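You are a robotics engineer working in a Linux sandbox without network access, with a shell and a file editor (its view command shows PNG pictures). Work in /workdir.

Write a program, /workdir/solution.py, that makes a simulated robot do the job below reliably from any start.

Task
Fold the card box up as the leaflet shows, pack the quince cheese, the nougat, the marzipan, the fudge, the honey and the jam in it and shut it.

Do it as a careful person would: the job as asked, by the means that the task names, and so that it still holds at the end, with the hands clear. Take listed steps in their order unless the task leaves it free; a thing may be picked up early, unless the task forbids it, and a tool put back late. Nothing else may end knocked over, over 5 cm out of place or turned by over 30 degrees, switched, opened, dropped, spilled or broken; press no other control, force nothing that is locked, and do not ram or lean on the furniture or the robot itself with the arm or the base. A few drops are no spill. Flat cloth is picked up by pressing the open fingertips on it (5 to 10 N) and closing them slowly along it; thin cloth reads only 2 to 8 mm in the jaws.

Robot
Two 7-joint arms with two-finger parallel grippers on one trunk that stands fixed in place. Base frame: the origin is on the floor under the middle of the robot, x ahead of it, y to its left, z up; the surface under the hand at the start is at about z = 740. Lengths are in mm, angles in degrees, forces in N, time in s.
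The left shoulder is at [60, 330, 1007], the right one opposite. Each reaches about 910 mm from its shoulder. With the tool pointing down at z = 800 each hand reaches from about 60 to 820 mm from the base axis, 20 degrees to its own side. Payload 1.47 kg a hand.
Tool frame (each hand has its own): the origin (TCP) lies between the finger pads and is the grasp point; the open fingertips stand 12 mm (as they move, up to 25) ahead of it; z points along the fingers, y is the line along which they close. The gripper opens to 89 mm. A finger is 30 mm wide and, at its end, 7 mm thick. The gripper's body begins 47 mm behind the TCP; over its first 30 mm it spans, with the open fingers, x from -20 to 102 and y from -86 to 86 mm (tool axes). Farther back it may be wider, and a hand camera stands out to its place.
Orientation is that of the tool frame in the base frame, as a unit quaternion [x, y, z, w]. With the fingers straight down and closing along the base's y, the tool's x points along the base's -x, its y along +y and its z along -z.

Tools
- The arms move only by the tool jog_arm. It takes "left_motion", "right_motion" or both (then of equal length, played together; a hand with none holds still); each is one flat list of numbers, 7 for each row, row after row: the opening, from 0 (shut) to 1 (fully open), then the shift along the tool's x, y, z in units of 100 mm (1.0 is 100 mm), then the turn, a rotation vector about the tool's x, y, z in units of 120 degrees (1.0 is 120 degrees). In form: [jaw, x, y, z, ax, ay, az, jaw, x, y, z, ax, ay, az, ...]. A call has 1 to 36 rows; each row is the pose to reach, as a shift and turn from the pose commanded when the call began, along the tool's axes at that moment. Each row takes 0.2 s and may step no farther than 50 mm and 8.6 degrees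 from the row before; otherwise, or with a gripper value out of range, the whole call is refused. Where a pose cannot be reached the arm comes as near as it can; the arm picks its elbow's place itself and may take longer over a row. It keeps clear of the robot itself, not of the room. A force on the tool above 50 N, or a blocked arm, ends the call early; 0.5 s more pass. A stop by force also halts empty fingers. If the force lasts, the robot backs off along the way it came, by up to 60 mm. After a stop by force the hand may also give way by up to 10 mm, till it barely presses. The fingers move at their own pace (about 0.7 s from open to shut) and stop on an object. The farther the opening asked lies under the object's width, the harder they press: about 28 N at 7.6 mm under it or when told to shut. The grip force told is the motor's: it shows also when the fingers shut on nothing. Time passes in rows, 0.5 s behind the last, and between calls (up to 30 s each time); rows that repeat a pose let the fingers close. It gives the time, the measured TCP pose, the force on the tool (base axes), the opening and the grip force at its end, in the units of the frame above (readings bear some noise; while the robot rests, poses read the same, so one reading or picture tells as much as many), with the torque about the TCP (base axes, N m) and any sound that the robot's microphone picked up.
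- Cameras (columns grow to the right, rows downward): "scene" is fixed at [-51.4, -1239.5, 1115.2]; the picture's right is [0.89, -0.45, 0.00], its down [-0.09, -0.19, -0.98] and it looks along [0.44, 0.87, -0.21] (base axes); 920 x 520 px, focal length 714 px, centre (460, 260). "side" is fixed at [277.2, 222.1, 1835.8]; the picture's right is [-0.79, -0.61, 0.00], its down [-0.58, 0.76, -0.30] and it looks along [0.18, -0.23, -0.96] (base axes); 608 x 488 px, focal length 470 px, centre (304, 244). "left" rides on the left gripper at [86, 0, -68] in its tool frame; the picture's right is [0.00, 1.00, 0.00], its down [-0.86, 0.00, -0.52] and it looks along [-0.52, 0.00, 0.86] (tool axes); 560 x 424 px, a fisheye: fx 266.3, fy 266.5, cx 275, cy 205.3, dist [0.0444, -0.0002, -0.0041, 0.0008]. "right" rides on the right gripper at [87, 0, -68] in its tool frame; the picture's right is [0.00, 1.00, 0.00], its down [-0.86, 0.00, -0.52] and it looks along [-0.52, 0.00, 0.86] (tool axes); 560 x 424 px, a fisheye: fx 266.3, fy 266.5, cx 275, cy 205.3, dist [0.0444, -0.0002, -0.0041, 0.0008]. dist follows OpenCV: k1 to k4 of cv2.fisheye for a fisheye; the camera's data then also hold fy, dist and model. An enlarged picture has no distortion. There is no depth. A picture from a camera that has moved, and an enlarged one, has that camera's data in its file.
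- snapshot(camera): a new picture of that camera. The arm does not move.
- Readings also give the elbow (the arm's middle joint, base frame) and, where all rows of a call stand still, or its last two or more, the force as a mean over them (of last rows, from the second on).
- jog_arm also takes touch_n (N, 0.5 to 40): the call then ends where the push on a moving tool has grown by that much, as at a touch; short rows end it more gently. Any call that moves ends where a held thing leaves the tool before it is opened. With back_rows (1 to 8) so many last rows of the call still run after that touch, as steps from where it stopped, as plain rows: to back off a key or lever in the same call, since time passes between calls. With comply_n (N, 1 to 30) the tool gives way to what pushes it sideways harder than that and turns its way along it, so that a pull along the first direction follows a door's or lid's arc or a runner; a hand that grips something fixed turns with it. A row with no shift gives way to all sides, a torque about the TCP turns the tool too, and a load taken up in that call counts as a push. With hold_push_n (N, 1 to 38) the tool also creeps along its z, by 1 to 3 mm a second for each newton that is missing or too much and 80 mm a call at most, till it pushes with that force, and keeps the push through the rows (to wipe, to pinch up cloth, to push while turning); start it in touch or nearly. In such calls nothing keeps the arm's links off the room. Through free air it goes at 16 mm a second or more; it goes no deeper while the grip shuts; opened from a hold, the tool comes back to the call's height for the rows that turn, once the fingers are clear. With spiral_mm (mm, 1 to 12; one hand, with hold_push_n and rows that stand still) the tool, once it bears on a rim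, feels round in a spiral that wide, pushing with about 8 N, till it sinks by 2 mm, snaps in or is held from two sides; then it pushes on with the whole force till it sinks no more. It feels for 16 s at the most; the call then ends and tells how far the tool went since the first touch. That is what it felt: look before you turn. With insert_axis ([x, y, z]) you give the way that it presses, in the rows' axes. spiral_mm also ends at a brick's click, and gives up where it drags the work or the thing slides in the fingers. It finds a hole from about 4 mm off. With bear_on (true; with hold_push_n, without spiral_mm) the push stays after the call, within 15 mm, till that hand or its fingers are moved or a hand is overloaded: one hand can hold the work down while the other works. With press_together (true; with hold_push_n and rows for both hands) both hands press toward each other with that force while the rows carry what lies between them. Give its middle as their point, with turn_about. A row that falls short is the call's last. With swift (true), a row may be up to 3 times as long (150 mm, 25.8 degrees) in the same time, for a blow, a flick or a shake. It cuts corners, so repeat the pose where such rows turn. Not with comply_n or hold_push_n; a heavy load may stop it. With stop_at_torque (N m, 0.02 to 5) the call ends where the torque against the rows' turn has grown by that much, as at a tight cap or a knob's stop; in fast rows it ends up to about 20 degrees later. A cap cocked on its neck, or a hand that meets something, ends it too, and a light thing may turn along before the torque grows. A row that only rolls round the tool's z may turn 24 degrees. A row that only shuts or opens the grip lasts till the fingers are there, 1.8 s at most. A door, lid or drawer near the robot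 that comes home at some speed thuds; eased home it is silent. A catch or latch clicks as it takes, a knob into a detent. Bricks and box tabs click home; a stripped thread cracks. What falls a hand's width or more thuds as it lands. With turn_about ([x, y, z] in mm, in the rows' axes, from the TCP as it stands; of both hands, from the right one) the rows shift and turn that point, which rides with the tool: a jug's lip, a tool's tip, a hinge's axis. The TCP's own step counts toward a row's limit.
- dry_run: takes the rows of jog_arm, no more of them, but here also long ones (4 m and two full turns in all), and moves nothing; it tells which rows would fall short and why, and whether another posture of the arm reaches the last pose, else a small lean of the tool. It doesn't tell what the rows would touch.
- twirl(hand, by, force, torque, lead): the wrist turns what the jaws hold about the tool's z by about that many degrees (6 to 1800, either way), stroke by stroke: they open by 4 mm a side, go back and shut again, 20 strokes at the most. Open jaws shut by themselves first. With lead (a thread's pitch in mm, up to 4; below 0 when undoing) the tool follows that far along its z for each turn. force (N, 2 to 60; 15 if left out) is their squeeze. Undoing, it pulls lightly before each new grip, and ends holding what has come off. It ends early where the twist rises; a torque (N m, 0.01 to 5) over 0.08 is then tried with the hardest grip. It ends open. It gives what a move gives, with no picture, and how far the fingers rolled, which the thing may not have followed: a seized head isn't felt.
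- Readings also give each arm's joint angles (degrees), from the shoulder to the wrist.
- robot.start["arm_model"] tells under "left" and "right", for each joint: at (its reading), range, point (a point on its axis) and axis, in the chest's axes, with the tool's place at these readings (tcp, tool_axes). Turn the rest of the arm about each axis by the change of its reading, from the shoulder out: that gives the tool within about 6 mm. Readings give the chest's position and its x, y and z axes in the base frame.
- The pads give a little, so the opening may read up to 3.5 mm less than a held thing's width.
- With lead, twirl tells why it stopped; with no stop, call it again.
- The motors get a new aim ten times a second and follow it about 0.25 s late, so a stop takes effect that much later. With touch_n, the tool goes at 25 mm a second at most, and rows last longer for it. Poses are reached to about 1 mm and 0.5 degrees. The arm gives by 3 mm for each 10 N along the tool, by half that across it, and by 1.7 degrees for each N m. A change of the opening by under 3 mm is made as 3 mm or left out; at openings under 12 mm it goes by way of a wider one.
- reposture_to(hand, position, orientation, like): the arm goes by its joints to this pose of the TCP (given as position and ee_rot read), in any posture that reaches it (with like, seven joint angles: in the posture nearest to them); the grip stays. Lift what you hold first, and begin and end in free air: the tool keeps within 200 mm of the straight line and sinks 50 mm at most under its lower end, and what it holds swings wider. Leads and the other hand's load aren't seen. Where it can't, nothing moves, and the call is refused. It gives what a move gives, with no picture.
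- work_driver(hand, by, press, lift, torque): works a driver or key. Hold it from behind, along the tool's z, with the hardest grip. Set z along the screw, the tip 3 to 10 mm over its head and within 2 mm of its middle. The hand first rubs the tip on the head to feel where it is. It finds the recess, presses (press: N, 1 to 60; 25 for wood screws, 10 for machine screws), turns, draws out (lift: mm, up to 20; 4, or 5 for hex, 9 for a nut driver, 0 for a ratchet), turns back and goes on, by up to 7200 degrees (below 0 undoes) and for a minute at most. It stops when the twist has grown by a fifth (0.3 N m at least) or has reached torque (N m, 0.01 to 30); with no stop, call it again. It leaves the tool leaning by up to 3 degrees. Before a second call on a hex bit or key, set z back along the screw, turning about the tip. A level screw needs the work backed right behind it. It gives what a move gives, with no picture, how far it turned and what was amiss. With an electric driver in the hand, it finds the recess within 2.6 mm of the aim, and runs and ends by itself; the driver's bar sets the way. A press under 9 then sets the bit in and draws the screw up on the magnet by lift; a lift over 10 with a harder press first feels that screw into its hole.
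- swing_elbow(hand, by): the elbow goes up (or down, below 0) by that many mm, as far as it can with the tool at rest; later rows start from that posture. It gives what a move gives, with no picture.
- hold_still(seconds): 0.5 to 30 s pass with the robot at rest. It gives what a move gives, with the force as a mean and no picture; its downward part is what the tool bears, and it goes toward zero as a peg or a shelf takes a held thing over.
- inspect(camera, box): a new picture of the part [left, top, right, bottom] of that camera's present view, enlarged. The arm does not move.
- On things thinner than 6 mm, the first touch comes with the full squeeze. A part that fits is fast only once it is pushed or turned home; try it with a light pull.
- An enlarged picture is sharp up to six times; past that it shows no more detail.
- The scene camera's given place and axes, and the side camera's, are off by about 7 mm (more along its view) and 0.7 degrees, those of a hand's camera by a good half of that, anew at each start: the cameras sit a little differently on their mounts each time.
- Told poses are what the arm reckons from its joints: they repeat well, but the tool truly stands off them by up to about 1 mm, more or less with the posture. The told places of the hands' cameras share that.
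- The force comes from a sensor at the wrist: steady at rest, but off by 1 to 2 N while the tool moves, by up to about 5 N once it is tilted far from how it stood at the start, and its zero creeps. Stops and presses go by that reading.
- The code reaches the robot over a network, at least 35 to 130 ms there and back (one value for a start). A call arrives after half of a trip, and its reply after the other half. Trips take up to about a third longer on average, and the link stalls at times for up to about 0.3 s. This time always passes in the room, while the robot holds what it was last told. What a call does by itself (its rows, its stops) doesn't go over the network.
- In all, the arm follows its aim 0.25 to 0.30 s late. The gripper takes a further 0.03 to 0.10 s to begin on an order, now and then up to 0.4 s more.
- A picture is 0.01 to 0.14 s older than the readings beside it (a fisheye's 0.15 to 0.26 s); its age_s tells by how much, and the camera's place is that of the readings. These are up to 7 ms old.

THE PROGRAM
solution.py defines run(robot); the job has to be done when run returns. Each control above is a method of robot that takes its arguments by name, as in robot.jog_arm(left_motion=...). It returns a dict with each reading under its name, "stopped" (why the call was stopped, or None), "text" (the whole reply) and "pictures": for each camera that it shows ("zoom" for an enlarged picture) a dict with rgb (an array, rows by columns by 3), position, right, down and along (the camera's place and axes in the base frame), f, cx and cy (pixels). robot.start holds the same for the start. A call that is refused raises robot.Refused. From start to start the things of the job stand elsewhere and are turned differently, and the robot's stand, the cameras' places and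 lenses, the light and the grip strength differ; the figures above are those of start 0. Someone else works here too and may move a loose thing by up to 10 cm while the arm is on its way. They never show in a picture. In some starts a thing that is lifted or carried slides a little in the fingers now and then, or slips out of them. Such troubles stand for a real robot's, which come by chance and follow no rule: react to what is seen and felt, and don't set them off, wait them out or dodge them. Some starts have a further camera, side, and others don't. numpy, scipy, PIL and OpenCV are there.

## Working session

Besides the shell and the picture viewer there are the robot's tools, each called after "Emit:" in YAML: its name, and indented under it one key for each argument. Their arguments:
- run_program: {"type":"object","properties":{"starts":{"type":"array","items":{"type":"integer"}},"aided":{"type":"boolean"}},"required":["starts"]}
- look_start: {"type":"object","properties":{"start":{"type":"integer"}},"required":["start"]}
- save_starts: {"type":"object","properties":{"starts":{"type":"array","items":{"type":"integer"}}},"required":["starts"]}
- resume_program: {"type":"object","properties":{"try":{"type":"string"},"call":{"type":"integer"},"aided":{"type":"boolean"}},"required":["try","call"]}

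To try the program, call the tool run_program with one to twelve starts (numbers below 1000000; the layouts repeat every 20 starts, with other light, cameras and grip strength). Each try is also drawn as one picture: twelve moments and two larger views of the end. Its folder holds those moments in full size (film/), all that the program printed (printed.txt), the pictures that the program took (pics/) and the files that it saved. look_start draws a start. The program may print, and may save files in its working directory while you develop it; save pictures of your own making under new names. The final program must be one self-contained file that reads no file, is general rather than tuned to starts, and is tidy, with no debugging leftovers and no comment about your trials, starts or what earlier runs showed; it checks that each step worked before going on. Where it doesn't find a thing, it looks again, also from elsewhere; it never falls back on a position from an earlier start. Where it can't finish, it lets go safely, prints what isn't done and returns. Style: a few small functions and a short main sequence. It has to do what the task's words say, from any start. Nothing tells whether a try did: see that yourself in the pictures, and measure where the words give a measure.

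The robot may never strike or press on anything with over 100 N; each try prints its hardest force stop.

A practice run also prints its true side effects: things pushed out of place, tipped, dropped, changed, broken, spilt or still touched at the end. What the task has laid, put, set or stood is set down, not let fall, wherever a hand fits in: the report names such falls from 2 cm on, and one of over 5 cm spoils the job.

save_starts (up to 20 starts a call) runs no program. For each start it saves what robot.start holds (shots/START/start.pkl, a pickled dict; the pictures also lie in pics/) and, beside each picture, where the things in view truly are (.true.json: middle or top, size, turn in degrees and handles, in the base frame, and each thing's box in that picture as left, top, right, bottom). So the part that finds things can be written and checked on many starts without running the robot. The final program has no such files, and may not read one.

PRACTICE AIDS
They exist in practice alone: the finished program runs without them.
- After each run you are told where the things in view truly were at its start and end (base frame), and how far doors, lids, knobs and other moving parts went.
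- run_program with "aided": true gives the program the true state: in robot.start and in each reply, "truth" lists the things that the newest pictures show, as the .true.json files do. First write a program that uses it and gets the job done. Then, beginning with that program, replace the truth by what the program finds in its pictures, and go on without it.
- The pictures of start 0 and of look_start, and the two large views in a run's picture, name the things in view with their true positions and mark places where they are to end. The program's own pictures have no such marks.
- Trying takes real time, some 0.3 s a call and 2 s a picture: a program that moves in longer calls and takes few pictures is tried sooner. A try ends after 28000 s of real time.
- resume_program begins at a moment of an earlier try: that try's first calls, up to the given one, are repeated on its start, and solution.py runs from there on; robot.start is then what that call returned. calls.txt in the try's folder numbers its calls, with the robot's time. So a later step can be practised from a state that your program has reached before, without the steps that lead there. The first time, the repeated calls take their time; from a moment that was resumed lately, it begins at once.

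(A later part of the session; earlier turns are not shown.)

```bash
cd /workdir; cat src/b_vision.py; cat src/harness.py
```

```text
# ---------------------------------------------------------------- the card

def card_panels():
    """Each panel's parent, a point of its crease, the way it extends from there, and its flat outline."""
    def both_sides(*half):
        return list(half) + [(-u, v) for u, v in reversed(half)]

    panels = {
        'base': (None, (0, 0), V, both_sides((106.5, -91.5), (106.5, 91.5))),
        'front': ('base', (0, -91.5), -V, both_sides((106.5, -91.5), (106.5, -142.6))),
        'rim': ('front', (0, -142.6), -V, both_sides((104, -142.6), (104, -149.6))),
        'inner': ('rim', (0, -149.6), -V,
                  both_sides((104, -149.6), (101, -198), (76, -198), (76, -201), (42, -201), (42, -198))),
        'back': ('base', (0, 91.5), V, both_sides((106.5, 91.5), (106.5, 142.5))),
        'lid': ('back', (0, 142.5), V, both_sides((102, 142.5), (102, 315.5))),
        'flap': ('lid', (0, 315.5), V, both_sides((97.5, 315.5), (85.5, 359))),
    }
    ear = [(109, 88), (155.6, 88), (155.6, 127), (145.5, 147), (109, 147)]
    wing = [(102, 149.5), (117, 155.5), (133, 174), (144.5, 197), (144.5, 293), (102, 309)]
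    for s in (1, -1):
        panels['side', s] = ('base', (s * 106.5, 0), s * U,
                             [(s * 106.5, -88), (s * 157.6, -88), (s * 157.6, 88), (s * 106.5, 88)])
        panels['wing', s] = ('lid', (s * 102, 0), s * U, [(s * u, v) for u, v in wing])
        for e in (1, -1):
            panels['ear', s, e] = (('side', s), (0, e * 88), e * V, [(s * u, e * v) for u, v in ear])
    return panels


def along_edges(outline, step=5):
    """Points round an outline, and the direction of the edge at each."""
    corners = np.array(outline, float)
    points, directions = [], []
    for a, b in zip(corners, np.roll(corners, -1, axis=0)):
        count = int(np.ceil(np.linalg.norm(b - a) / step))
        points += [a + (b - a) * k / count for k in range(count)]
        directions += [(b - a) / np.linalg.norm(b - a)] * count
    return np.pad(points, ((0, 0), (0, 1))), np.pad(directions, ((0, 0), (0, 1)))


PANELS = card_panels()
EDGES = {name: along_edges(panel[3]) for name, panel in PANELS.items()}
CARD = 3.0


def card_faces(box, slide=0.0):
    """The outlines of all panels' faces in the base frame; `slide` moves each point along its edge."""
    placed, faces = {None: (np.eye(3), np.zeros(3))}, []
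    for name, (parent, crease, out, _) in PANELS.items():
        crease = vec(*crease, CARD / 2)
        fold = turned(np.cross(out, Z) * box.folds.get(name, 0))
        axes, shift = placed[parent]
        axes, shift = placed[name] = axes @ fold, shift + axes @ (crease - fold @ crease)
        points, directions = EDGES[name]
        faces += [(points + slide * directions + Z * z) @ axes.T + shift for z in (0, CARD)]
    return [box.at(face) for face in faces]


# ---------------------------------------------------------------- seeing

@dataclass
class Camera:
    """How a hand camera truly sits (shift and turn in its own axes) and how it sees the table's colour."""
    mount: np.ndarray = field(default_factory=lambda: np.zeros(6))
    table_tint: np.ndarray = None


class Picture:
    def __init__(self, data, camera):
        self.data, self.camera = data, camera
        smooth = cv2.GaussianBlur(data['rgb'].astype(np.float32), (0, 0), 0.7) + 2
        red, green, blue = np.log(smooth).transpose(2, 0, 1)
        tint = np.dstack([red - blue, 2 * green - red - blue, np.log(smooth.mean(axis=2))])
        if camera.table_tint is None:
            lit = tint[tint[..., 2] > np.percentile(tint[..., 2], 80) - 0.8]
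            camera.table_tint = np.median(lit[lit[:, 0] < np.percentile(lit[:, 0], 5) + 0.12], axis=0)
        self.warm, self.green, self.light = (tint - camera.table_tint).transpose(2, 0, 1)
        self.lit = self.light > -1.1
        self.table = self.lit & (self.warm < 0.15) & (abs(self.green) < 0.15)
        self.brown = self.warm + 6 * np.minimum(cv2.GaussianBlur(self.green, (0, 0), 1), 0)
        self.card = self.lit * np.clip((self.brown - 0.33) / 0.25, -1, 1)

    def pixels(self, points, mount=None):
        mount = self.camera.mount if mount is None else mount
        data = self.data
        axes = np.column_stack([data['right'], data['down'], data['along']])
        x, y, z = np.moveaxis(((points - data['position']) @ axes - mount[:3]) @ turned(mount[3:]), -1, 0)
        radius = np.hypot(x, y) + 1e-9
        angle = np.arctan2(radius, z)
        scale = angle * np.polyval([*data['dist'][::-1], 1], angle ** 2) / radius
        return np.stack([data['cx'] + data['f'] * x * scale, data['cy'] + data['fy'] * y * scale], axis=-1)

    def covered(self, faces, zoom=1):
        """The part of the picture that these outlines fill."""
        mask = np.zeros(np.multiply(self.lit.shape, zoom), np.uint8)
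        for face in faces:
            corners = ((self.pixels(face) + 0.5) * zoom - 0.5) * 16
            cv2.fillPoly(mask, [corners.round().astype(np.int32)], 1, shift=4)
        return mask


def sample(image, pixels, outside=0):
    pixels = pixels.astype(np.float32)
    return cv2.remap(image.astype(np.float32), pixels[..., 0], pixels[..., 1], cv2.INTER_LINEAR, borderValue=outside)


def card_edges(picture, box, reach):
    """Where the card ends near the box's expected outline: point numbers, pixels, normals, number sought."""
    faces = card_faces(box)
    mask = picture.covered(faces, zoom=4)
    spots = picture.pixels(np.vstack(faces))
    normals = (picture.pixels(np.vstack(card_faces(box, 1.0))) - spots) @ [[0, 1], [-1, 0]]
    normals /= np.linalg.norm(normals, axis=1, keepdims=True) + 1e-9

    def across(steps):
        return spots[:, None] + normals[:, None] * np.asarray(steps)[:, None]

    normals[sample(mask, across([2]) * 4 + 1.5)[:, 0] > 0.5] *= -1
    inside = sample(mask, across([-4, -1, 0.6, 2, 5]) * 4 + 1.5, 0.5)
    on_outline = (abs(inside - [1, 1, 0, 0, 0]) < 0.4).all(axis=1)
    steps = np.arange(-reach - 3, reach + 4.0)
    brown = sample(np.where(picture.lit, picture.brown, np.nan), across(steps), np.nan)
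    before, after = brown[:, 3:-4], brown[:, 4:-3]
    crossing = (brown[:, :-7] > 0.45) & (before >= 0.33) & (after < 0.33) & (brown[:, 7:] < 0.2)
    nearest = np.where(crossing, abs(steps[3:-4] + 0.5), np.inf).argmin(axis=1)
    found = np.flatnonzero(on_outline & crossing.any(axis=1))
    before, after = before[found, nearest[found]], after[found, nearest[found]]
    offsets = steps[3:-4][nearest[found]] + (before - 0.33) / (before - after)
    sought = (on_outline & np.isfinite(brown).all(axis=1)).sum()
    return found, spots[found] + normals[found] * offsets[:, None], normals[found], sought


def fit_card(pictures, box, loose=(), cameras=(), reaches=(14, 6, 3, 2)):
    """Fits the box's place, the creases named in `loose` and the mounts of `cameras` to the card's outline.

    Returns the box and the share of its outline that was seen there.
    """
    def unpack(x):
        folds = {name: box.folds.get(name, 0) + turn for name, turn in zip(loose, x[3:])}
        mounts = dict(zip(map(id, cameras), x[3 + len(loose):].reshape(-1, 6)))
        return replace(box, origin=box.origin + [x[0], x[1], 0], yaw=box.yaw + x[2]).folded(folds), mounts

    def misfit(x):
        guess, mounts = unpack(x)
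        points = np.vstack(card_faces(guess))
        errors = [((picture.pixels(points[found], mounts.get(id(picture.camera))) - spots) * normals).sum(axis=1)
                  for picture, (found, spots, normals, _) in zip(pictures, edges)]
        return np.concatenate([*errors, x / spread])

    spread = np.array([30, 30, 10] + [10] * len(loose) + [2, 2, 2, 0.2, 0.2, 0.2] * len(cameras))
    x = np.concatenate([np.zeros(3 + len(loose)), *[camera.mount for camera in cameras]])
    for reach in reaches:
        edges = [card_edges(picture, unpack(x)[0], reach) for picture in pictures]
        x = least_squares(misfit, x, loss='soft_l1', f_scale=reach / 6, x_scale=spread, max_nfev=12).x
        for camera in cameras:
            camera.mount = unpack(x)[1][id(camera)]
    return unpack(x)[0], sum(len(edge[0]) for edge in edges) / (sum(edge[3] for edge in edges) + 20)


def grid(centre, span, step):
    """A level square of points; rows run along x, columns along y."""
    steps = np.arange(-round(span / step), round(span / step) + 1) * step
    return centre + np.stack(np.meshgrid(steps, steps, [0.0], indexing='ij'), axis=-1)[:, :, 0]


def disc(radius):
    return cv2.getStructuringElement(cv2.MORPH_ELLIPSE, (2 * radius + 1,) * 2)


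def stencil(mask, ring):
    """Weights that add up to 1 on the mask and to -1 on a ring round it."""
    inside = (mask > 0.5).astype(np.float32)
    outside = cv2.dilate(inside, disc(ring)) - inside
    return inside / (inside.sum() + 1), outside / (outside.sum() + 1)


def best_shift(scores, step):
    place = np.unravel_index(scores.argmax(), scores.shape)
    return scores.max(), vec(*(np.array(place) - len(scores) // 2) * step, 0)


def search_card(pictures, box, span, turn):
    """The box's rough place, within `span` mm and `turn` degrees of where it was expected."""
    near, wide = grid(box.origin, 420, 6), grid(box.origin, 420 + span, 6)
    views = [(picture, picture.pixels(near), sample(picture.card, picture.pixels(wide)))
             for picture in pictures]
    guesses = []
    for yaw in box.yaw + np.arange(-turn, turn + 1, 4):
        faces, scores = card_faces(replace(box, yaw=yaw)), 0
        for picture, pixels, seen in views:
            inside, ring = stencil(sample(picture.covered(faces), pixels), 4)
            scores = scores + cv2.matchTemplate(seen, inside - ring, cv2.TM_CCORR)
        guesses.append((*best_shift(scores, 6), yaw))
    _, shift, yaw = max(guesses, key=lambda guess: guess[0])
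    return replace(box, origin=box.origin + shift, yaw=yaw)


def likeliest_fold(pictures, box, crease):
    """The angle of that crease at which the box covers most card and least else; in doubt, the expected one."""
    def agreement(angle):
        faces = card_faces(box.folded({crease: angle}))
        seen = sum((picture.card * picture.covered(faces)).sum() for picture in pictures)
        return seen - 2 * abs(angle - box.folds.get(crease, 0))

    return max(range(0, 121, 5), key=agreement)


# ---------------------------------------------------------------- the sweets

BLOCK, BAR, TIN = (56, 44, 20), (72, 30, 18), (48, 48, 22)
# Size; the wrapper's tint against the table's (warm, green); place (u, v) and heading in the box.
SWEETS = {
    'quince cheese': (BLOCK, (1.47, 0.00), (50, 46, 90)),
    'nougat': (BAR, (0.36, 0.00), (-7, 40, 90)),
    'marzipan': (BAR, (0.50, 0.75), (-57, 40, 90)),
    'fudge': (BLOCK, (1.38, 0.82), (-62, -38, 90)),
    'honey': (TIN, (0.88, 0.34), (3, -38, 90)),
    'jam': (TIN, (0.37, -1.52), (61, -38, 0)),
}


def solid(size):
    """The corners of a sweet of this size; a tin may stand on its rim."""
    corners = np.array(list(product((-1, 1), repeat=3)))
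    if sorted(size) == sorted(TIN):
        corners = np.array([(*cos_sin(angle), end) for angle in range(0, 360, 15) for end in (-1, 1)])
    return (corners[:, [0, 1, 2] if size == TIN else [0, 2, 1]] + Z) * size / 2


def glare(picture):
    """How much brighter each pixel is than the table round it; white things show by this alone."""
    light = picture.light - np.median(picture.light[picture.table])
    weight = (picture.table & (light < 0.35)).astype(np.float32)
    return light - cv2.blur(light * weight, (91, 91)) / (cv2.blur(weight, (91, 91)) + 0.02)


def foreground(picture, box):
    """1 where neither table nor the box's card shows, -1 where one of them does, 0 where it is too dark to tell."""
    on_box = cv2.dilate(picture.covered(card_faces(box)), np.ones((7, 7))) > 0
    contrast = np.linalg.norm(np.maximum([picture.warm, abs(picture.green), glare(picture) - 0.15], 0), axis=0)
    shade = np.clip(np.percentile(np.append(picture.light[on_box], 0), 70) - picture.light, 0, 0.7)
    card = np.clip(picture.warm, 0.7, 0.72 + 0.45 * shade)
    to_card = np.hypot((picture.warm - card) * 0.7, (picture.green - 0.06) * 1.3)
    contrast[on_box] = np.minimum(contrast, to_card)[on_box]
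    contrast *= picture.lit | (picture.green < -0.6)
    thing = contrast > np.maximum(0.17, 0.42 * cv2.dilate(contrast, disc(3)))
    thing = cv2.morphologyEx(thing.astype(np.uint8), cv2.MORPH_CLOSE, disc(2))
    for outline in cv2.findContours(thing, cv2.RETR_LIST, cv2.CHAIN_APPROX_SIMPLE)[0]:
        if cv2.contourArea(outline) < 6000:
            cv2.fillPoly(thing, [outline], 1)
    return np.where(cv2.morphologyEx(thing, cv2.MORPH_OPEN, disc(2)), 1.0, np.where(picture.lit, -1.0, 0.0))


def match_shape(picture, things, spot, size):
    """Fits a sweet of this size that stands near `spot`: how well it fits, its frame and its wrapper's tint."""
    step, top = 1.25, spot + Z * size[2]
    seen = sample(things, picture.pixels(grid(top, 80, step)))
    eye = picture.data['position'] - top
    half, fits = round(60 / step), []
    for yaw in [0] if size == TIN else range(0, 180, 4):
        rays = Frame(-Z * size[2], yaw).at(solid(size)) - eye
        outline = eye - rays * eye[2] / rays[:, 2:]
        hull = cv2.convexHull(((outline[:, 1::-1] / step + half) * 16).astype(np.int32))
        inside, ring = stencil(cv2.fillConvexPoly(np.zeros((2 * half + 1,) * 2), hull, 1, shift=4), 5)
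        scores = cv2.matchTemplate(seen, (inside - ring) / 2, cv2.TM_CCORR)
        fits.append((*best_shift(scores, step), yaw, inside > 0))
    score, shift, yaw, inside = max(fits, key=lambda fit: fit[0])
    pixels = picture.pixels(grid(top + shift, 60, step))
    warm, green = sample(picture.warm, pixels)[inside], sample(picture.green, pixels)[inside]
    tint = vec(np.percentile(warm, 88), max(np.percentile(green, [10, 90]), key=abs))
    return score, Frame(spot + shift, yaw, size=size), tint


def wall_gap(box, points):
    """How far these points are outside the tray's walls; below 0 inside."""
    return box.gap(points, 210, 166) + 999 * ('front' not in box.folds)


def in_box(box, point):
    return wall_gap(box, point) < 0


def by_box(box, point):
    return wall_gap(box, point) < 70


def spot_sweets(picture, box, fallen=()):
    """The sweets below the camera: for each name, how well it matches and its frame. Fallen ones may lie on edge."""
    things, eye = foreground(picture, box), picture.data['position']
    below = vec(*eye[:2], box.origin[2])
    points = grid(below + Z * 15, 1.1 * (eye - below)[2], 2)
    pixels = picture.pixels(points)
    depth = 2 * cv2.distanceTransform((sample(things, pixels) > 0.5).astype(np.uint8), cv2.DIST_L2, 5)
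    depth = cv2.GaussianBlur(depth, (0, 0), 3)
    clear_of_fingers = pixels[..., 1] < picture.data['cy'] + 45
    peaks = (depth == cv2.dilate(depth, np.ones((15, 15)))) & (depth > 5.5) & (depth < 32) & clear_of_fingers
    kinds = [(name, size, 0) for name, (size, _, _) in SWEETS.items()]
    kinds += [(name, (length, height, width), 0.06) for name, (length, width, height), _ in kinds if name in fallen]
    found = {}
    for spot in points[peaks]:
        boxed = in_box(box, spot)
        spot = vec(*spot[:2], below[2] + CARD * boxed)
        fits = {size: match_shape(picture, things, spot, size) for size in {size for _, size, _ in kinds}}
        score, name, size = max((fits[size][0] - 0.4 * np.linalg.norm(fits[size][2] - SWEETS[name][1]) - doubt,
                                 name, size) for name, size, doubt in kinds)
        if score > max(0.43 if boxed else 0.55, found.get(name, [0])[0]):
            found[name] = score, fits[size][1]
    return found

# ---- dev harness
import sys, json, pickle, traceback
np.set_printoptions(precision=1, suppress=True, linewidth=220)
LOG=open('log.txt','w'); FULL=open('full.txt','w'); TRUTH={}; NOW={}; N=[0]; SHOTS=[]
def log(*a): print(*a,file=LOG,flush=True)
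def fm(v,d=0): return '('+','.join(f'{x:.{d}f}' for x in v)+')'
SHORT={'left side':'Ls','right side':'Rs','left front ear':'Lfe','right front ear':'Rfe','left back ear':'Lbe','right back ear':'Rbe','front wall':'fw','wall top':'wt','inner wall':'iw','back wall':'bw','lid':'lid','lid flap':'flap','left lid wing':'Lw','right lid wing':'Rw'}
def note(r):
    if r.get('truth'):
        NOW.clear(); NOW.update({t['name']:t for t in r['truth']}); TRUTH.update(NOW)
class Spy:
    def __init__(s,robot):
        s.r=robot; s.Refused=robot.Refused; s.start=dict(robot.start); s.start.setdefault('arm_model',MODEL); note(s.start)
    def __getattr__(s,name):
        def f(**k):
            N[0]+=1
            if BENCH and BENCH[0].arms.reading['time_s']>LIMIT[0]: raise RuntimeError('time cap')
            try: r=getattr(s.r,name)(**k)
            except s.Refused as e: log('REFUSED',name,str(e)[:200]); raise
            note(r); print(f'#{N[0]}',name,r['text'],file=FULL,flush=True)
            if name=='snapshot': SHOTS.append((N[0],where(),k['camera'],r['pictures'][k['camera']],dict(TRUTH),*[(b.box.origin,b.box.yaw,dict(b.box.folds),b.cameras[k['camera']].mount,b.cameras[k['camera']].table_tint) for b in BENCH if k['camera'] in SIDE]))
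            return r
        return f
def where():
    st=[f for f in traceback.extract_stack() if f.name not in ('where','f','go','travel','wait','wrapped','state','snapshot','run','_run','<module>','rise','bend','picture') and f.filename==where.__code__.co_filename]
    return f'{st[-1].name}:{st[-1].lineno}' if st else '?'
LAST={}
def state(A,tag=''):
    b=TRUTH.get('card box',{}); r=A.reading; a=[]
    for n,t in sorted(NOW.items()):
        if 'now' in t and abs(t['now']-LAST.get(n,0))>1.5: a.append(f"{SHORT.get(n[9:],n)}={t['now']:.0f}"); LAST[n]=t['now']
    e=''
    for h in SIDE:
        d=A.measured(h).p-A.aim[h].p; F=A.force(h); D=np.linalg.norm(A.measured(h).p-A.sent[h].p); q=r[h+'_joint angles']
        lim=[f'j{i+1}={q[i]:.0f}' for i,(lo,hi) in enumerate(A.model[h]['range']) if min(q[i]-lo,hi-q[i])<6]
        e+=f' {h[0].upper()}:'+(f'e{fm(d)}' if np.linalg.norm(d)>1.5 else '')+(f'F{fm(F)}' if np.linalg.norm(F)>1.5 else '')+f"w{r[h+'_gripper_width']:.0f}"+(f' D{D:.0f}' if D>24 else '')+''.join(' '+x for x in lim)
    snd=[l for l in r['text'].split('\n') if 'heard' in l or 'out of reach' in l]
    log(f"#{N[0]} t{r['time_s']:.0f} {where()}{tag} | {fm(b.get('centre',[0])[:2])}y{b.get('yaw',0):.0f}{' TILT%d'%b['tilt'] if b.get('tilt') else ''} {' '.join(a)} |{e}",(r['stopped'] or '')[:70],*[x[:170] for x in snd])
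def spy_on(name):
    old=getattr(Arms,name)
    def wrapped(self,*a,**k):
        try: return old(self,*a,**k)
        finally:
            if not(name=='wait' and a[0]<=.5): state(self,{'go':'','travel':' T','wait':' W'}[name])
    setattr(Arms,name,wrapped)
for _n in ('go','travel','wait'): spy_on(_n)
def zoom(A,name,P,w=400,cam='scene'):
    R=A.robot; sc=R.start.get('pictures',{}).get(cam) or R.snapshot(camera=cam)['pictures'][cam]
    d=np.array(P)-sc['position']; c=np.array([sc['cx'],sc['cy']])+sc['f']*np.array([d@sc['right'],d@sc['down']])/(d@sc['along']); h=w*sc['f']/np.linalg.norm(d)/2
    H,W=sc['rgb'].shape[:2]; a=W/H
    r=R.inspect(camera=cam,box=[max(0,c[0]-h),max(0,c[1]-h/a),min(W,c[0]+h),min(H,c[1]+h/a)])
    cv2.imwrite(f'z_{N[0]:03d}_{name}.png',r['pictures']['zoom']['rgb'][:,:,::-1])
def true_box(folds={}):
    b=TRUTH['card box']; return Frame(vec(*b['centre'][:2],740),b['yaw'],dict(folds))
LONG={v:k for k,v in SHORT.items()}
KEY={'front':'fw','rim':'wt','inner':'iw','back':'bw','lid':'lid','flap':'flap',('side',1):'Rs',('side',-1):'Ls',('wing',1):'Rw',('wing',-1):'Lw',('ear',1,-1):'Rfe',('ear',-1,-1):'Lfe',('ear',1,1):'Rbe',('ear',-1,1):'Lbe'}
BENCH=[]; LIMIT=[2000]
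def boxline(b,which=()):
    t=TRUTH.get('card box'); s=f'box{fm(b.box.origin,1)}y{b.box.yaw:.1f}'
    if t: s+=f" err{fm(b.box.local(vec(*t['centre']))[:2],1)}"
    for k,a in b.box.folds.items():
        if k in which:
            s+=f' {KEY[k]}={a:.0f}'; t=NOW.get('card box '+LONG[KEY[k]])
            if t: s+=f"/{t['now']:.0f}"
    return s
def after(cls,name,f):
    old=getattr(cls,name) if cls else globals()[name]
    def wrapped(*a,**k):
        r=old(*a,**k); f(r,*a); return r
    setattr(cls,name,wrapped) if cls else globals().__setitem__(name,wrapped)
SHARE=[0]
after(Bench,'__init__',lambda r,b,*a: BENCH.append(b))
after(None,'fit_card',lambda r,*a: SHARE.__setitem__(0,r[1]))
STATES={}
def plain(f): return (f.origin.tolist(),float(f.yaw),dict(f.folds),f.size)
def save(b): return dict(box=plain(b.box),sweets={n:plain(f) for n,f in b.sweets.items()},room=b.room.astype(np.int16),near=float(b.near),far=float(b.far),cams={h:(c.mount.copy(),c.table_tint) for h,c in b.cameras.items()},extra={k:set(v) for k,v in vars(b).items() if k in ('packed','fallen')})
def restore(robot):
    import base64,zlib
    s=pickle.loads(zlib.decompress(base64.b64decode(STATE))); b=Bench(robot); F=lambda t: Frame(vec(*t[0]),*t[1:])
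    b.box=F(s['box']); b.sweets={n:F(t) for n,t in s['sweets'].items()}; b.room=s['room'].astype(np.float32); b.near=s['near']; b.far=s['far']
    for h,(m,t) in s['cams'].items(): b.cameras[h].mount=m; b.cameras[h].table_tint=t
    for n,f in b.sweets.items(): f.size=f.size or SWEETS[n][0]
    vars(b).update(s.get('extra',{}))
    for h in SIDE:
        if b.arms.sent[h].opening<2: b.arms.sent[h].opening=b.arms.aim[h].opening=0
    return b
def looked(r,b,*a):
    log('LOOK',f'#{N[0]} {SHARE[0]:.2f}',boxline(b,a[0] if a else ())); STATES[N[0]]=save(b); pickle.dump(STATES,open('states.pkl','wb'))
after(Bench,'look',looked)
after(Bench,'survey',lambda r,b: log('SURVEY',f'{SHARE[0]:.2f}',boxline(b),b.near,b.far,*[fm(c.mount,1) for c in b.cameras.values()]))
def sweetline(r,b,*a):
    s=''
    for n in r:
        f=b.sweets[n]; t=TRUTH.get(n); s+=f' {n[:3]}{fm(f.origin[:2])}y{f.yaw:.0f}'+(' EDGE' if f.size!=SWEETS[n][0] else '')+(f' tilt{t["tilt"]}' if t and t.get('tilt') else '')
        if t: s+='e'+fm((vec(*t['centre'])-f.origin)[:2])+('' if SWEETS[n][0]==TIN else f"{(t['yaw']+90*(SWEETS[n][0]==BAR)-f.yaw+90)%180-90:+.0f}")
    log('SWEETS',f'#{N[0]}',s)
after(Bench,'note_sweets',sweetline)
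after(None,'sight',lambda g,b,*a: log('GRASP',g.name,g.hand,f'yaw{g.frame.yaw:.0f} w{g.width} lean{g.lean} slack{g.slack} aside{g.aside} room{finger_room(b,g):.0f} awk{awkwardness(b,g):.0f}',fm(b.box.local(g.frame.origin))))
_print=print
def print(*a,**k):
    _print(*a,**k)
    if not k:
        log('PRINT',*a)
        if BENCH: zoom(BENCH[0].arms,'print',BENCH[0].box.at((0,30,40)),700)
_run=globals().get('run')
def run(robot):
    try: (globals().get('experiment') or _run)(Spy(robot))
    except Exception: log('EXC',traceback.format_exc()[-900:])
    finally: pickle.dump([s for s in SHOTS if s[2] in SIDE],open('shots.pkl','wb'))
```

```bash
cd /workdir; ls; ls runs | tail -30; cat dev/fake2.py; cat dev/sum; cat tmp/t44.py
```

```text
__pycache__
dev
pics
runs
shots
solution.py
src
start0
tmp
065_start29
065_start39
069_start21
069_start26
069_start44
069_start45
070_start44
071_start44
072_start44
073_start44
074_start44
075_start44
076_start44
077_start44
078_start22
078_start28
078_start32
078_start43
078_start50
078_start67
079_start36
079_start45
079_start54
079_start55
079_start60
079_start61
079_start66
079_start73
079_start77
079_start78
"""Offline kinematic robot: replays the survey of run 058, then trusts the program. Reports reach, joint limits and hand clearance."""
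exec(open('/workdir/dev/off.py').read()); exec(open('/workdir/src/model.py').read())
sys.path.insert(0,'/workdir/dev'); from kin import fk
from scipy.spatial import cKDTree
import traceback,json
def bx(x,y,z,d=8):
    g=np.stack(np.meshgrid(*[np.linspace(a,b,int((b-a)/d)+2) for a,b in (x,y,z)],indexing='ij'),-1)
    m=np.ones(g.shape[:3],bool); m[1:-1,1:-1,1:-1]=False; return g[m]
SH={}
def shape(w):
    k=round(w/10)
    if k not in SH:
        w=min(88,k*10); t=finger_reach(w); P={'finger':bx((-15,15),(-w/2-14,w/2+14),(t-50,t)),'link':bx((-20,20),(-max(55,w/2+42),max(55,w/2+42)),(-77,-35)),'cam':bx((62,104),(-22,22),(-95,-52)),'camarm':bx((30,75),(-15,15),(-140,-85)),
         'body':bx((-37,37),(-55,55),(-165,-60)),'block':bx((-58,-35),(-25,25),(-145,-95)),'wrist':bx((-42,42),(-42,42),(-290,-165))}
        SH[k]=np.vstack(list(P.values())),sum(([k]*len(v) for k,v in P.items()),[])
    return SH[k]
def ik(m,q,p,R,n=6):
    q=np.array(q,float); lo,hi=np.array(m['range']).T
    for _ in range(n):
        t,S,ax,pt=fk(m,q); e=np.r_[(p-[0,0,1007]-t)/300,Rotation.from_matrix(R@S.T).as_rotvec()]
        if abs(e).max()<1e-3: break
        J=np.vstack([np.cross(ax,t-pt).T/300,ax.T]); d=np.degrees(J.T@np.linalg.solve(J@J.T+1e-3*np.eye(6),e)); q=np.clip(q+d*min(1,20/abs(d).max()),lo,hi)
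    t,S,ax,pt=fk(m,q); return q,np.linalg.norm(p-[0,0,1007]-t)+np.degrees(Rotation.from_matrix(R@S.T).magnitude())
def caller():
    st=[f for f in traceback.extract_stack() if f.filename=='<string>' and f.name not in ('go','travel','wait','rise','bend','<module>','<lambda>')]
    return f'{st[-1].name}:{st[-1].lineno}'
class Fake:
    class Refused(Exception): pass
    def __init__(s,n):
        s.start=pickle.load(open(f'/workdir/shots/{n}/start.pkl','rb')); s.r=dict(s.start); s.r['text']=''; s.r['stopped']=None; s.said={}; s.far=999; s.grip=None
    def say(s,kind,v,txt):
        k=(caller(),kind)
        if v<s.said.get(k,(1e9,))[0]: s.said[k]=v,txt
    def put(s,h,p,R,w,q=None):
        q,e=ik(s.start['arm_model'][h],s.r[h+'_joint angles'] if q is None else q,p,R,6 if q is None else 60)
        s.r.update({h+'_position':list(p),h+'_ee_rot':list(Rotation.from_matrix(R).as_quat()),h+'_gripper_width':w,h+'_joint angles':list(q)})
        if e>4: s.say(h+' reach',-e,f'{p} q={q}')
        if abs(q[6])>168 or q[3]<25 or q[3]>176 or abs(q[5])<10: s.say(h+' limit',-abs(q[6]),f'{p} q={q}')
    def hands(s): return [(np.array(s.r[h+'_position']),Rotation.from_quat(s.r[h+'_ee_rot']).as_matrix(),s.r[h+'_gripper_width']) for h in SIDE]
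    def clear(s):
        H=s.hands(); P=[shape(w)[0]@R.T+p for p,R,w in H]
        for h,pts,x in zip(SIDE,P,H):
            d=(s.far+(pts[:,2]-740)*.55-pts[:,0])[(pts[:,2]<1020)&(abs(pts[:,1]-50)<250)]
            if len(d) and d.min()<12: s.say(h+' leaflet',d.min(),'')
        if np.linalg.norm(H[0][0]-H[1][0])>330: return
        d,i=cKDTree(P[0]).query(P[1],distance_upper_bound=30); k=d.argmin()
        if d[k]<25: s.say('clear',d[k],f'L.{shape(H[0][2])[1][i[k]]} R.{shape(H[1][2])[1][k]}')
    def jog_arm(s,touch_n=None,**k):
        H=dict(zip(SIDE,s.hands())); M={h:np.reshape(k[h+'_motion'],(-1,7)) for h in SIDE if h+'_motion' in k}; n=len(list(M.values())[0]); assert 1<=n<=36
        for h,m in M.items():
            assert np.linalg.norm(np.diff(np.vstack([m[0]*0,m])[:,1:4],axis=0),axis=1).max()<=.5
        for i in range(n):
            for h,m in M.items():
                p,R,_=H[h]; s.put(h,p+R@m[i,1:4]*100,R@turned(m[i,4:]*120),m[i,0]*OPEN)
            if i%2==0 or i==n-1: s.clear()
        s.r['time_s']+=n*.2+.6; c=caller().split(':')[0]; r=dict(s.r)
        if c=='press_tabs': r['text']='click, click'
        if c=='feel_table': s.r['right_position'][2]=768.3; r['stopped']='force'
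        for h in M:
            if c in ('take_front','pick','carry','raise_lid') and n>=1: s.r[h+'_gripper_force']=r[h+'_gripper_force']=20; r[h+'_gripper_width']=max(3,r[h+'_gripper_width']+1)
            elif c!='fold_ear': s.r[h+'_gripper_force']=r[h+'_gripper_force']=0
        return r
    def reposture_to(s,hand,position,orientation,like):
        m=s.start['arm_model'][hand]; q0=np.array(s.r[hand+'_joint angles']); w=s.r[hand+'_gripper_width']; R=Rotation.from_quat(orientation).as_matrix()
        q1,_=ik(m,like,np.array(position),R,60); n=int(abs(q1-q0).max()/12)+1
        for k in range(1,n):
            t,S,_,_=fk(m,q0+(q1-q0)*k/n); s.r.update({hand+'_position':list(t+[0,0,1007]),hand+'_ee_rot':list(Rotation.from_matrix(S).as_quat())}); s.clear()
        s.put(hand,np.array(position),R,w,q1); s.r['time_s']+=1+abs(q1-q0).max()/45; return dict(s.r)
    def hold_still(s,seconds): s.r['time_s']+=seconds; return dict(s.r)
start=int(sys.argv[1]); F=Fake(start); S,cams,P=load(f'058_start{start}')
real_tour=Bench.tour
def tour(self,shift=0):
    self.cameras=cams; real_tour(self,shift); return [P[i+7*k] for k in (0,1) for i in (0,1,2,3,5,4)]
Bench.tour=tour; Bench.picture=lambda s,h: None
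real_note=Bench.note_sweets
Bench.note_sweets=lambda s,p,*n: set(n) if n else real_note(s,p)
def look(self,creases=(),expected=None):
    self.withdraw(); F.far=self.far
    if expected: self.box=replace(expected,folds=self.box.folds)
Bench.look=look
real_set=set_down
def set_down(b,n,g,spot):
    print(n,g.hand,g.frame.origin[:2],round(g.frame.yaw),g.lean,g.width,'->',spot.origin[:2],spot.yaw); return real_set(b,n,g,spot)
Arms.give=lambda s,h,p: 0*p
real_make=make_room
def make_room(b):
    print('near,far',b.near,b.far,b.folding_place.origin,b.packing_place.origin); cv2.imwrite('m.png',np.clip(b.room+100,0,255).astype(np.uint8)[::-1,::-1]); real_make(b)
t0=time.time(); run(F); print('time',round(F.r['time_s']),'cpu',round(time.time()-t0))
seen=set()
for k,v in F.said.items():
    key=(k[0].split(":")[0],k[1])
    if key not in seen: seen.add(key); w=min((x for j,x in F.said.items() if (j[0].split(":")[0],j[1])==key)); print(*k,f"{w[0]:.0f}",w[1])
#!/bin/bash
# sum RUN : short view of each start of a run
for r in /workdir/runs/$1*; do echo "== $(basename $r)"; grep -E "^(SURVEY|PRINT|EXC|REFUSED)|passed its|blocked|out of reach|TILT([3-9]|[0-9][0-9])|j[1-7]=" $r/log.txt | cut -c1-200 | head -${2:-14}
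grep -E "^LOOK" $r/log.txt | awk '{s=""; for(i=6;i<=NF;i++) s=s" "$i; if(s!="") printf "[%s%s]",$3,s} END{print ""}'; grep -c heard $r/log.txt; grep -E "shut_lid" $r/log.txt | sed -n '3p;$p' | cut -c1-60; done
exec(open('/workdir/dev/off.py').read())
ims=[]
for run in sys.argv[1:]:
    st=pickle.load(open(f'/workdir/runs/{run}/states.pkl','rb')); s=st[min(st)]
    r=s['room']; im=np.dstack([np.clip(r,0,255),(r>0)*120,np.clip(-r,0,255)//2]).astype(np.uint8)
    x0=470-750
    for x,c in ((s['near'],(0,255,255)),(s['far'],(255,255,255))): im[int((x-x0)/6)]=c
    im=cv2.resize(im[::-1,::-1],None,fx=1.5,fy=1.5); cv2.putText(im,run[-7:],(5,15),0,.5,(255,255,255)); ims.append(im)
sheet(ims,4)
```

```bash
cd /workdir; cat dev/off.py; cat dev/kin.py; for r in runs/07[89]_*; do echo -n "$(basename $r) "; grep SURVEY $r/log.txt | cut -c1-70 | tr '\n' ' '; grep -E "shut_lid" $r/log.txt | sed -n '3p' | cut -c1-110; done; grep -n -B3 -A8 "out of reach" runs/079_start60/log.txt | cut -c1-330
```

```text
import sys,pickle,glob,os,time
os.chdir('/workdir/tmp')
exec(''.join(open(f).read() for f in sorted(glob.glob('/workdir/src/[a-e]_*.py'))))
np.set_printoptions(precision=1,suppress=True,linewidth=220)
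def load(run):
    S=pickle.load(open(f'/workdir/runs/{run}/shots.pkl','rb')); cams={h:Camera() for h in SIDE}
    return S,cams,[Picture(s[3],cams[s[2]]) for s in S]
def tbox(T):
    b=T['card box']; yaw=b['yaw']
    return Frame(vec(*b['centre'][:2],740),yaw)
def draw(p,box,reach=3):
    im=cv2.resize(p.data['rgb'][:,:,::-1],None,fx=1,fy=1).copy(); f,sp,n,_=card_edges(p,box,reach)
    for q in p.pixels(np.vstack(card_faces(box)[1::2])): 
        if abs(q).max()<2000: cv2.circle(im,tuple(q.round().astype(int)),0,(0,0,255))
    for q in sp: cv2.circle(im,tuple(q.round().astype(int)),1,(0,255,0),-1)
    return im
def sheet(ims,n=4,k=1):
    ims=list(ims); ims+=[ims[0]*0]*(-len(ims)%n); cv2.imwrite('m.png',cv2.resize(np.vstack([np.hstack(ims[i:i+n]) for i in range(0,len(ims),n)]),None,fx=k,fy=k,interpolation=cv2.INTER_AREA))
def believed(s): return Frame(s[5][0],s[5][1],s[5][2])
def withcam(s): return Picture(s[3],Camera(s[5][3],s[5][4]))
def classes(p): return np.dstack([p.table*255,p.lit*90,p.card*255]).astype(np.uint8)
import numpy as np
from scipy.spatial.transform import Rotation as Rot
def fk(m,q):
    R=np.eye(3); t=np.zeros(3); ax=[]; pt=[]
    for a,p,d in zip(np.array(m['axis']),np.array(m['point']),np.array(q)-m['at']):
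        ax.append(R@a); pt.append(R@p+t)
        S=Rot.from_rotvec(a/np.linalg.norm(a)*d,degrees=True).as_matrix()
        t=t+R@(p-S@p); R=R@S
    tcp=R@m['tcp']+t
    return tcp,R@np.array(m['tool_axes']).T,np.array(ax),np.array(pt)
078_start22 SURVEY 0.91 box(510.6,-69.2,740.0)y14.9 err(-0.5,0.4) 326.0 770.0 (-1. #563 t1144 shut_lid:1311 | (430,20)y-91  | L:F(1,1,1)w55 R:w55 
078_start28 SURVEY 0.98 box(420.8,-38.5,740.0)y2.0 err(0.2,0.5) 236.0 680.0 (-2.1, #513 t1024 shut_lid:1311 | (394,21)y-90  | L:w55 R:F(-1,2,-0)w55 
078_start32 SURVEY 0.98 box(453.6,-90.0,740.0)y2.5 err(0.5,1.0) 236.0 650.0 (0.6,- #573 t1116 shut_lid:1311 | (364,22)y-91  | L:F(0,-1,-2)w55 R:F(-0,-1,-1)w55 
078_start43 SURVEY 0.98 box(414.1,45.4,740.0)y16.5 err(-0.9,0.9) 182.0 602.0 (1.3, #525 t1022 shut_lid:1311 | (315,20)y-91  | L:F(0,-2,-2)w55 R:w55 
078_start50 SURVEY 0.96 box(588.5,39.4,740.0)y-1.4 err(-0.5,0.6) 326.0 752.0 (1.3, #545 t1041 shut_lid:1311 | (430,23)y-91  | L:e(-0,1,1)w55 R:e(1,1,3)F(2,0,0)w55 
078_start67 SURVEY 0.99 box(410.4,-51.8,740.0)y-7.7 err(0.6,-0.1) 236.0 686.0 (-3. #532 t1082 shut_lid:1311 | (397,22)y-91  | L:e(-1,0,-2)w55 R:w54 
079_start36 SURVEY 0.94 box(522.5,-108.8,740.0)y6.1 err(0.7,1.7) 278.0 692.0 (-1.6 #579 t1114 shut_lid:1311 | (398,24)y-91  | L:w55 R:e(-0,-0,2)w55 
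079_start45 SURVEY 0.98 box(449.9,11.7,740.0)y13.8 err(0.2,0.3) 236.0 692.0 (-2.8, #565 t1096 shut_lid:1311 | (400,20)y-91  | L:w56 R:w56 
079_start54 SURVEY 0.98 box(431.3,-94.6,740.0)y12.8 err(0.8,0.4) 182.0 626.0 (-0.7 #544 t1072 shut_lid:1311 | (339,19)y-91  | L:w54 R:w55 
079_start55 SURVEY 0.88 box(449.6,-32.6,740.0)y26.8 err(0.2,1.7) 278.0 728.0 (3.8, #563 t1120 shut_lid:1311 | (398,20)y-91  | L:F(-2,0,0)w55 R:F(2,1,0)w54 
079_start60 SURVEY 0.83 box(565.9,-107.4,740.0)y28.2 err(-0.2,-0.6) 374.0 866.0 (- #594 t1142 shut_lid:1311 | (478,20)y-91  | L:w55 R:F(0,1,1)w55  left hand out of reach, approached as far as t
079_start61 SURVEY 0.98 box(431.1,-59.4,740.0)y-3.3 err(0.8,0.4) 236.0 680.0 (1.3, #524 t1044 shut_lid:1311 | (394,22)y-91  | L:w55 R:F(1,1,2)w55 
079_start66 SURVEY 0.97 box(516.5,-27.3,740.0)y-3.1 err(-0.5,0.3) 326.0 734.0 (2.5 #560 t1113 shut_lid:1311 | (428,20)y-91  | L:w54 R:F(2,1,-1)w54 
079_start73 SURVEY 0.99 box(417.3,-41.6,740.0)y7.6 err(-0.2,0.6) 236.0 608.0 (3.4, #539 t1060 shut_lid:1311 | (322,22)y-91  | L:e(2,-0,0)w55 R:w56 
079_start77 SURVEY 0.98 box(496.2,33.2,740.0)y-14.2 err(0.4,2.0) 284.0 686.0 (-2.1 #524 t1066 shut_lid:1311 | (399,17)y-91  | L:w55 R:F(-2,-0,0)w54 
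079_start78 SURVEY 0.96 box(369.7,-184.5,740.0)y6.1 err(0.3,0.4) -52.0 566.0 (1.0, #570 t1115 shut_lid:1311 | (279,20)y-91  | L:w54 R:w55 
484-LOOK #591 0.72 box(477.6,21.9,740.5)y-90.7 err(1.9,0.4) bw=36 lid=6
485-#592 t1138 shut_lid:1310 T | (478,20)y-91  | L:F(-0,-0,-1)w0 R:w0 
486-#593 t1140 shut_lid:1310 T | (478,20)y-91  | L:w0 R:w0 
487:#594 t1142 shut_lid:1311 | (478,20)y-91  | L:w55 R:F(0,1,1)w55  left hand out of reach, approached as far as the arm can: row 5 (row 5: the arm is stretched; short by 12.0 mm and 2.0 degrees)
488:PRINT Interrupted: a pose is out of reach
489-#596 t1144 rest:615 | (478,20)y-91  | L:e(-2,0,-1)F(-0,-1,-1)w55 R:w55 
490-#598 t1148 rest:616 | (478,20)y-91  | L:F(0,-2,-1)w0 R:w55 
491-#598 t1148 rest:616 T | (478,20)y-91  | L:F(0,-2,-1)w0 R:w55 
492:#599 t1149 rest:615 | (478,20)y-91  | L:F(0,-1,-1)w0 R:w55  right hand out of reach, approached as far as the arm can: row 2 (row 2: the arm is stretched; short by 12.0 mm and 0.0 degrees)
493:PRINT Stopped, because a pose is out of reach. Not done: shutting the box
494-#601 t1150 rest:615 | (478,20)y-91  | L:w0 R:e(-1,-0,-2)w55 
495-#603 t1154 rest:616 | (478,20)y-91  | L:w0 R:w0 
496-#603 t1154 rest:616 T | (478,20)y-91  | L:w0 R:w0 
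```

```bash
cd /workdir; for r in runs/079_start36 runs/079_start60 runs/079_start45 runs/079_start73; do echo "== $r"; grep -n -E "fold_inner_wall" $r/log.txt | head -1; n=$(grep -n -E "fold_inner_wall" $r/log.txt | head -1 | cut -d: -f1); sed -n "$((n-12)),$((n+2))p" $r/log.txt | cut -c1-220; done
```

```text
== runs/079_start36
176:#219 t418 fold_inner_wall:884 | (408,6)y1 fw=5 iw=8 wt=62 | L:F(-1,1,3)w0 R:F(-0,-2,1)w89 stopped in row 3 (right hand): the force on the tool passed its limit 
#204 t396 rest:616 T | (407,-1)y1  | L:w0 R:w0 
LOOK #208 0.70 box(407.0,-1.5,739.1)y1.1 err(-0.0,0.5) Lfe=83/83
#209 t402 pin_down:765 T | (407,-1)y1  | L:w0 R:w0 
#210 t403 pin_down:766 | (407,-1)y1  | L:w0 R:w0 
#211 t405 pin_down:767 | (407,-1)y1  | L:F(-1,-0,18)w0 R:w0 
#212 t405 pin_down:769 | (407,-1)y1  | L:F(-2,1,26)w0 R:w0 
#213 t406 pin_down:771 | (407,-1)y1  | L:F(-2,0,30)w0 R:w0 
#215 t410 approach:808 | (407,-1)y1  | L:F(-2,0,30)w0 R:w86 
#215 t410 approach:808 T | (407,-1)y1  | L:F(-2,0,30)w0 R:w86 
#216 t411 approach:809 | (407,-1)y1  | L:F(-3,0,30)w0 R:w86 
#217 t414 lift:814 | (407,-1)y1  | L:F(-1,12,30)w0 R:F(3,-19,0)w89 
#218 t417 lift:823 | (407,-1)y1 iw=16 wt=59 | L:F(-1,2,30)w0 R:e(0,-1,4)F(-5,-7,10)w89 
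#219 t418 fold_inner_wall:884 | (408,6)y1 fw=5 iw=8 wt=62 | L:F(-1,1,3)w0 R:F(-0,-2,1)w89 stopped in row 3 (right hand): the force on the tool passed its limit 
PRINT Interrupted: stopped in row 3 (right hand): the force on the tool passed its limit at 50 N (the readings are from after the stop); the commanded pose is now the measured one
#221 t418 withdraw:622 | (408,6)y1  | L:F(-2,2,21)w0 R:F(-0,-2,0)w89 
== runs/079_start60
176:#219 t418 fold_inner_wall:884 | (496,5)y-1 fw=8 iw=9 wt=64 | L:e(0,1,2)F(-2,2,4)w0 R:F(-0,-2,1)w87 stopped in row 3 (right hand): the force on the tool passed its limit 
#204 t398 rest:616 T | (495,2)y-1  | L:w0 R:w0 
LOOK #208 0.68 box(494.7,1.7,740.5)y-0.9 err(0.3,0.3) Lfe=80/55
#209 t404 pin_down:765 T | (495,2)y-1  | L:w0 R:w0 
#210 t405 pin_down:766 | (495,2)y-1  | L:w0 R:w0 
#211 t406 pin_down:767 | (495,2)y-1  | L:e(-1,0,-2)F(0,-1,14)w0 R:w0 
#212 t407 pin_down:769 | (495,2)y-1  | L:F(-0,1,23)w0 R:w0 
#213 t408 pin_down:771 | (495,2)y-1  | L:F(0,0,32)w0 R:w0 
#215 t412 approach:808 | (495,2)y-1  | L:F(1,-0,32)w0 R:w86 
#215 t412 approach:808 T | (495,2)y-1  | L:F(1,-0,32)w0 R:w86 
#216 t413 approach:809 | (495,2)y-1  | L:F(1,-0,32)w0 R:w86 
#217 t415 lift:814 | (495,2)y-1  | L:F(1,12,32)w0 R:e(0,2,-1)F(2,-17,0)w89 
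#218 t418 lift:823 | (495,2)y-1 iw=15 wt=59 | L:F(1,3,32)w0 R:e(0,-1,4)F(-4,-6,10)w89 
#219 t418 fold_inner_wall:884 | (496,5)y-1 fw=8 iw=9 wt=64 | L:e(0,1,2)F(-2,2,4)w0 R:F(-0,-2,1)w87 stopped in row 3 (right hand): the force on the tool passed its limit 
PRINT Interrupted: stopped in row 3 (right hand): the force on the tool passed its limit at 50 N (the readings are from after the stop); the commanded pose is now the measured one
#221 t419 withdraw:622 | (496,5)y-1  | L:F(-1,0,22)w0 R:F(1,-2,0)w86 
== runs/079_start45
190:#233 t435 fold_inner_wall:884 | (437,3)y3 iw=12 wt=115 | L:F(-0,1,32)w0 R:F(1,-2,3)w87 
#218 t414 rest:616 T | (436,3)y3  | L:w0 R:w0 
LOOK #222 0.92 box(435.7,2.4,740.4)y2.9 err(0.3,0.5) Lfe=84/83
#223 t419 pin_down:765 T | (436,3)y3  | L:w0 R:w0 
#224 t421 pin_down:766 | (436,3)y3  | L:w0 R:w0 
#225 t422 pin_down:767 | (437,3)y3  | L:e(-1,1,-3)F(-2,1,16)w0 R:w0 
#226 t423 pin_down:769 | (437,3)y3  | L:F(-0,-1,24)w0 R:w0 
#227 t424 pin_down:771 | (437,3)y3  | L:F(-1,0,33)w0 R:w0 
#229 t428 approach:808 | (437,3)y3  | L:F(-1,0,33)w0 R:w86 
#229 t428 approach:808 T | (437,3)y3  | L:F(-1,0,33)w0 R:w86 
#230 t429 approach:809 | (437,3)y3  | L:F(-2,0,34)w0 R:w86 
#231 t431 lift:814 | (437,3)y3  | L:F(-1,10,32)w0 R:e(-0,2,-1)F(3,-17,0)w89 
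#232 t434 lift:823 | (437,3)y3 iw=15 wt=61 | L:F(0,1,30)w0 R:e(-0,-0,3)F(-4,-6,8)w88 
#233 t435 fold_inner_wall:884 | (437,3)y3 iw=12 wt=115 | L:F(-0,1,32)w0 R:F(1,-2,3)w87 
#234 t439 fold_inner_wall:885 W | (437,3)y3 wt=116 | L:F(-0,2,31)w0 R:F(0,-1,3)w87 
#235 t441 fold_inner_wall:886 | (437,3)y3 iw=3 wt=66 | L:F(-1,0,33)w0 R:w86 
== runs/079_start73
180:#221 t413 fold_inner_wall:884 | (417,2)y-1 iw=12 Lfe=70 wt=114 | L:F(-0,2,31)w0 R:e(1,1,-0)F(-1,-2,4)w87 
#206 t392 rest:616 T | (417,1)y-1  | L:w0 R:w0 
LOOK #210 0.91 box(417.9,1.1,740.1)y-1.4 err(-0.9,-0.1) Lfe=80/55
#211 t398 pin_down:765 T | (417,1)y-1  | L:w0 R:w0 
#212 t399 pin_down:766 | (417,1)y-1  | L:w0 R:w0 
#213 t401 pin_down:767 | (417,1)y-1  | L:e(-0,0,-2)F(-0,-1,14)w0 R:w0 
#214 t402 pin_down:769 | (417,1)y-1  | L:F(-1,0,24)w0 R:w0 
#215 t402 pin_down:771 | (417,1)y-1  | L:F(-1,-1,32)w0 R:w0 
#217 t406 approach:808 | (418,2)y-1  | L:F(-1,-1,32)w0 R:w86 
#217 t406 approach:808 T | (418,2)y-1  | L:F(-1,-1,32)w0 R:w86 
#218 t408 approach:809 | (418,2)y-1  | L:F(-1,-1,32)w0 R:w86 
#219 t409 lift:814 | (417,2)y-1  | L:F(0,11,32)w0 R:e(0,2,-0)F(1,-18,0)w89 
#220 t412 lift:823 | (417,2)y-1 iw=16 wt=62 | L:F(0,2,30)w0 R:e(0,0,4)F(-4,-5,8)w88 
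#221 t413 fold_inner_wall:884 | (417,2)y-1 iw=12 Lfe=70 wt=114 | L:F(-0,2,31)w0 R:e(1,1,-0)F(-1,-2,4)w87 
#222 t418 fold_inner_wall:885 W | (417,2)y-1  | L:F(-0,2,30)w0 R:e(1,2,-0)F(-0,-2,3)w87 
#223 t420 fold_inner_wall:886 | (417,2)y-1 iw=3 Lfe=55 wt=66 | L:F(-1,0,31)w0 R:w86 
```

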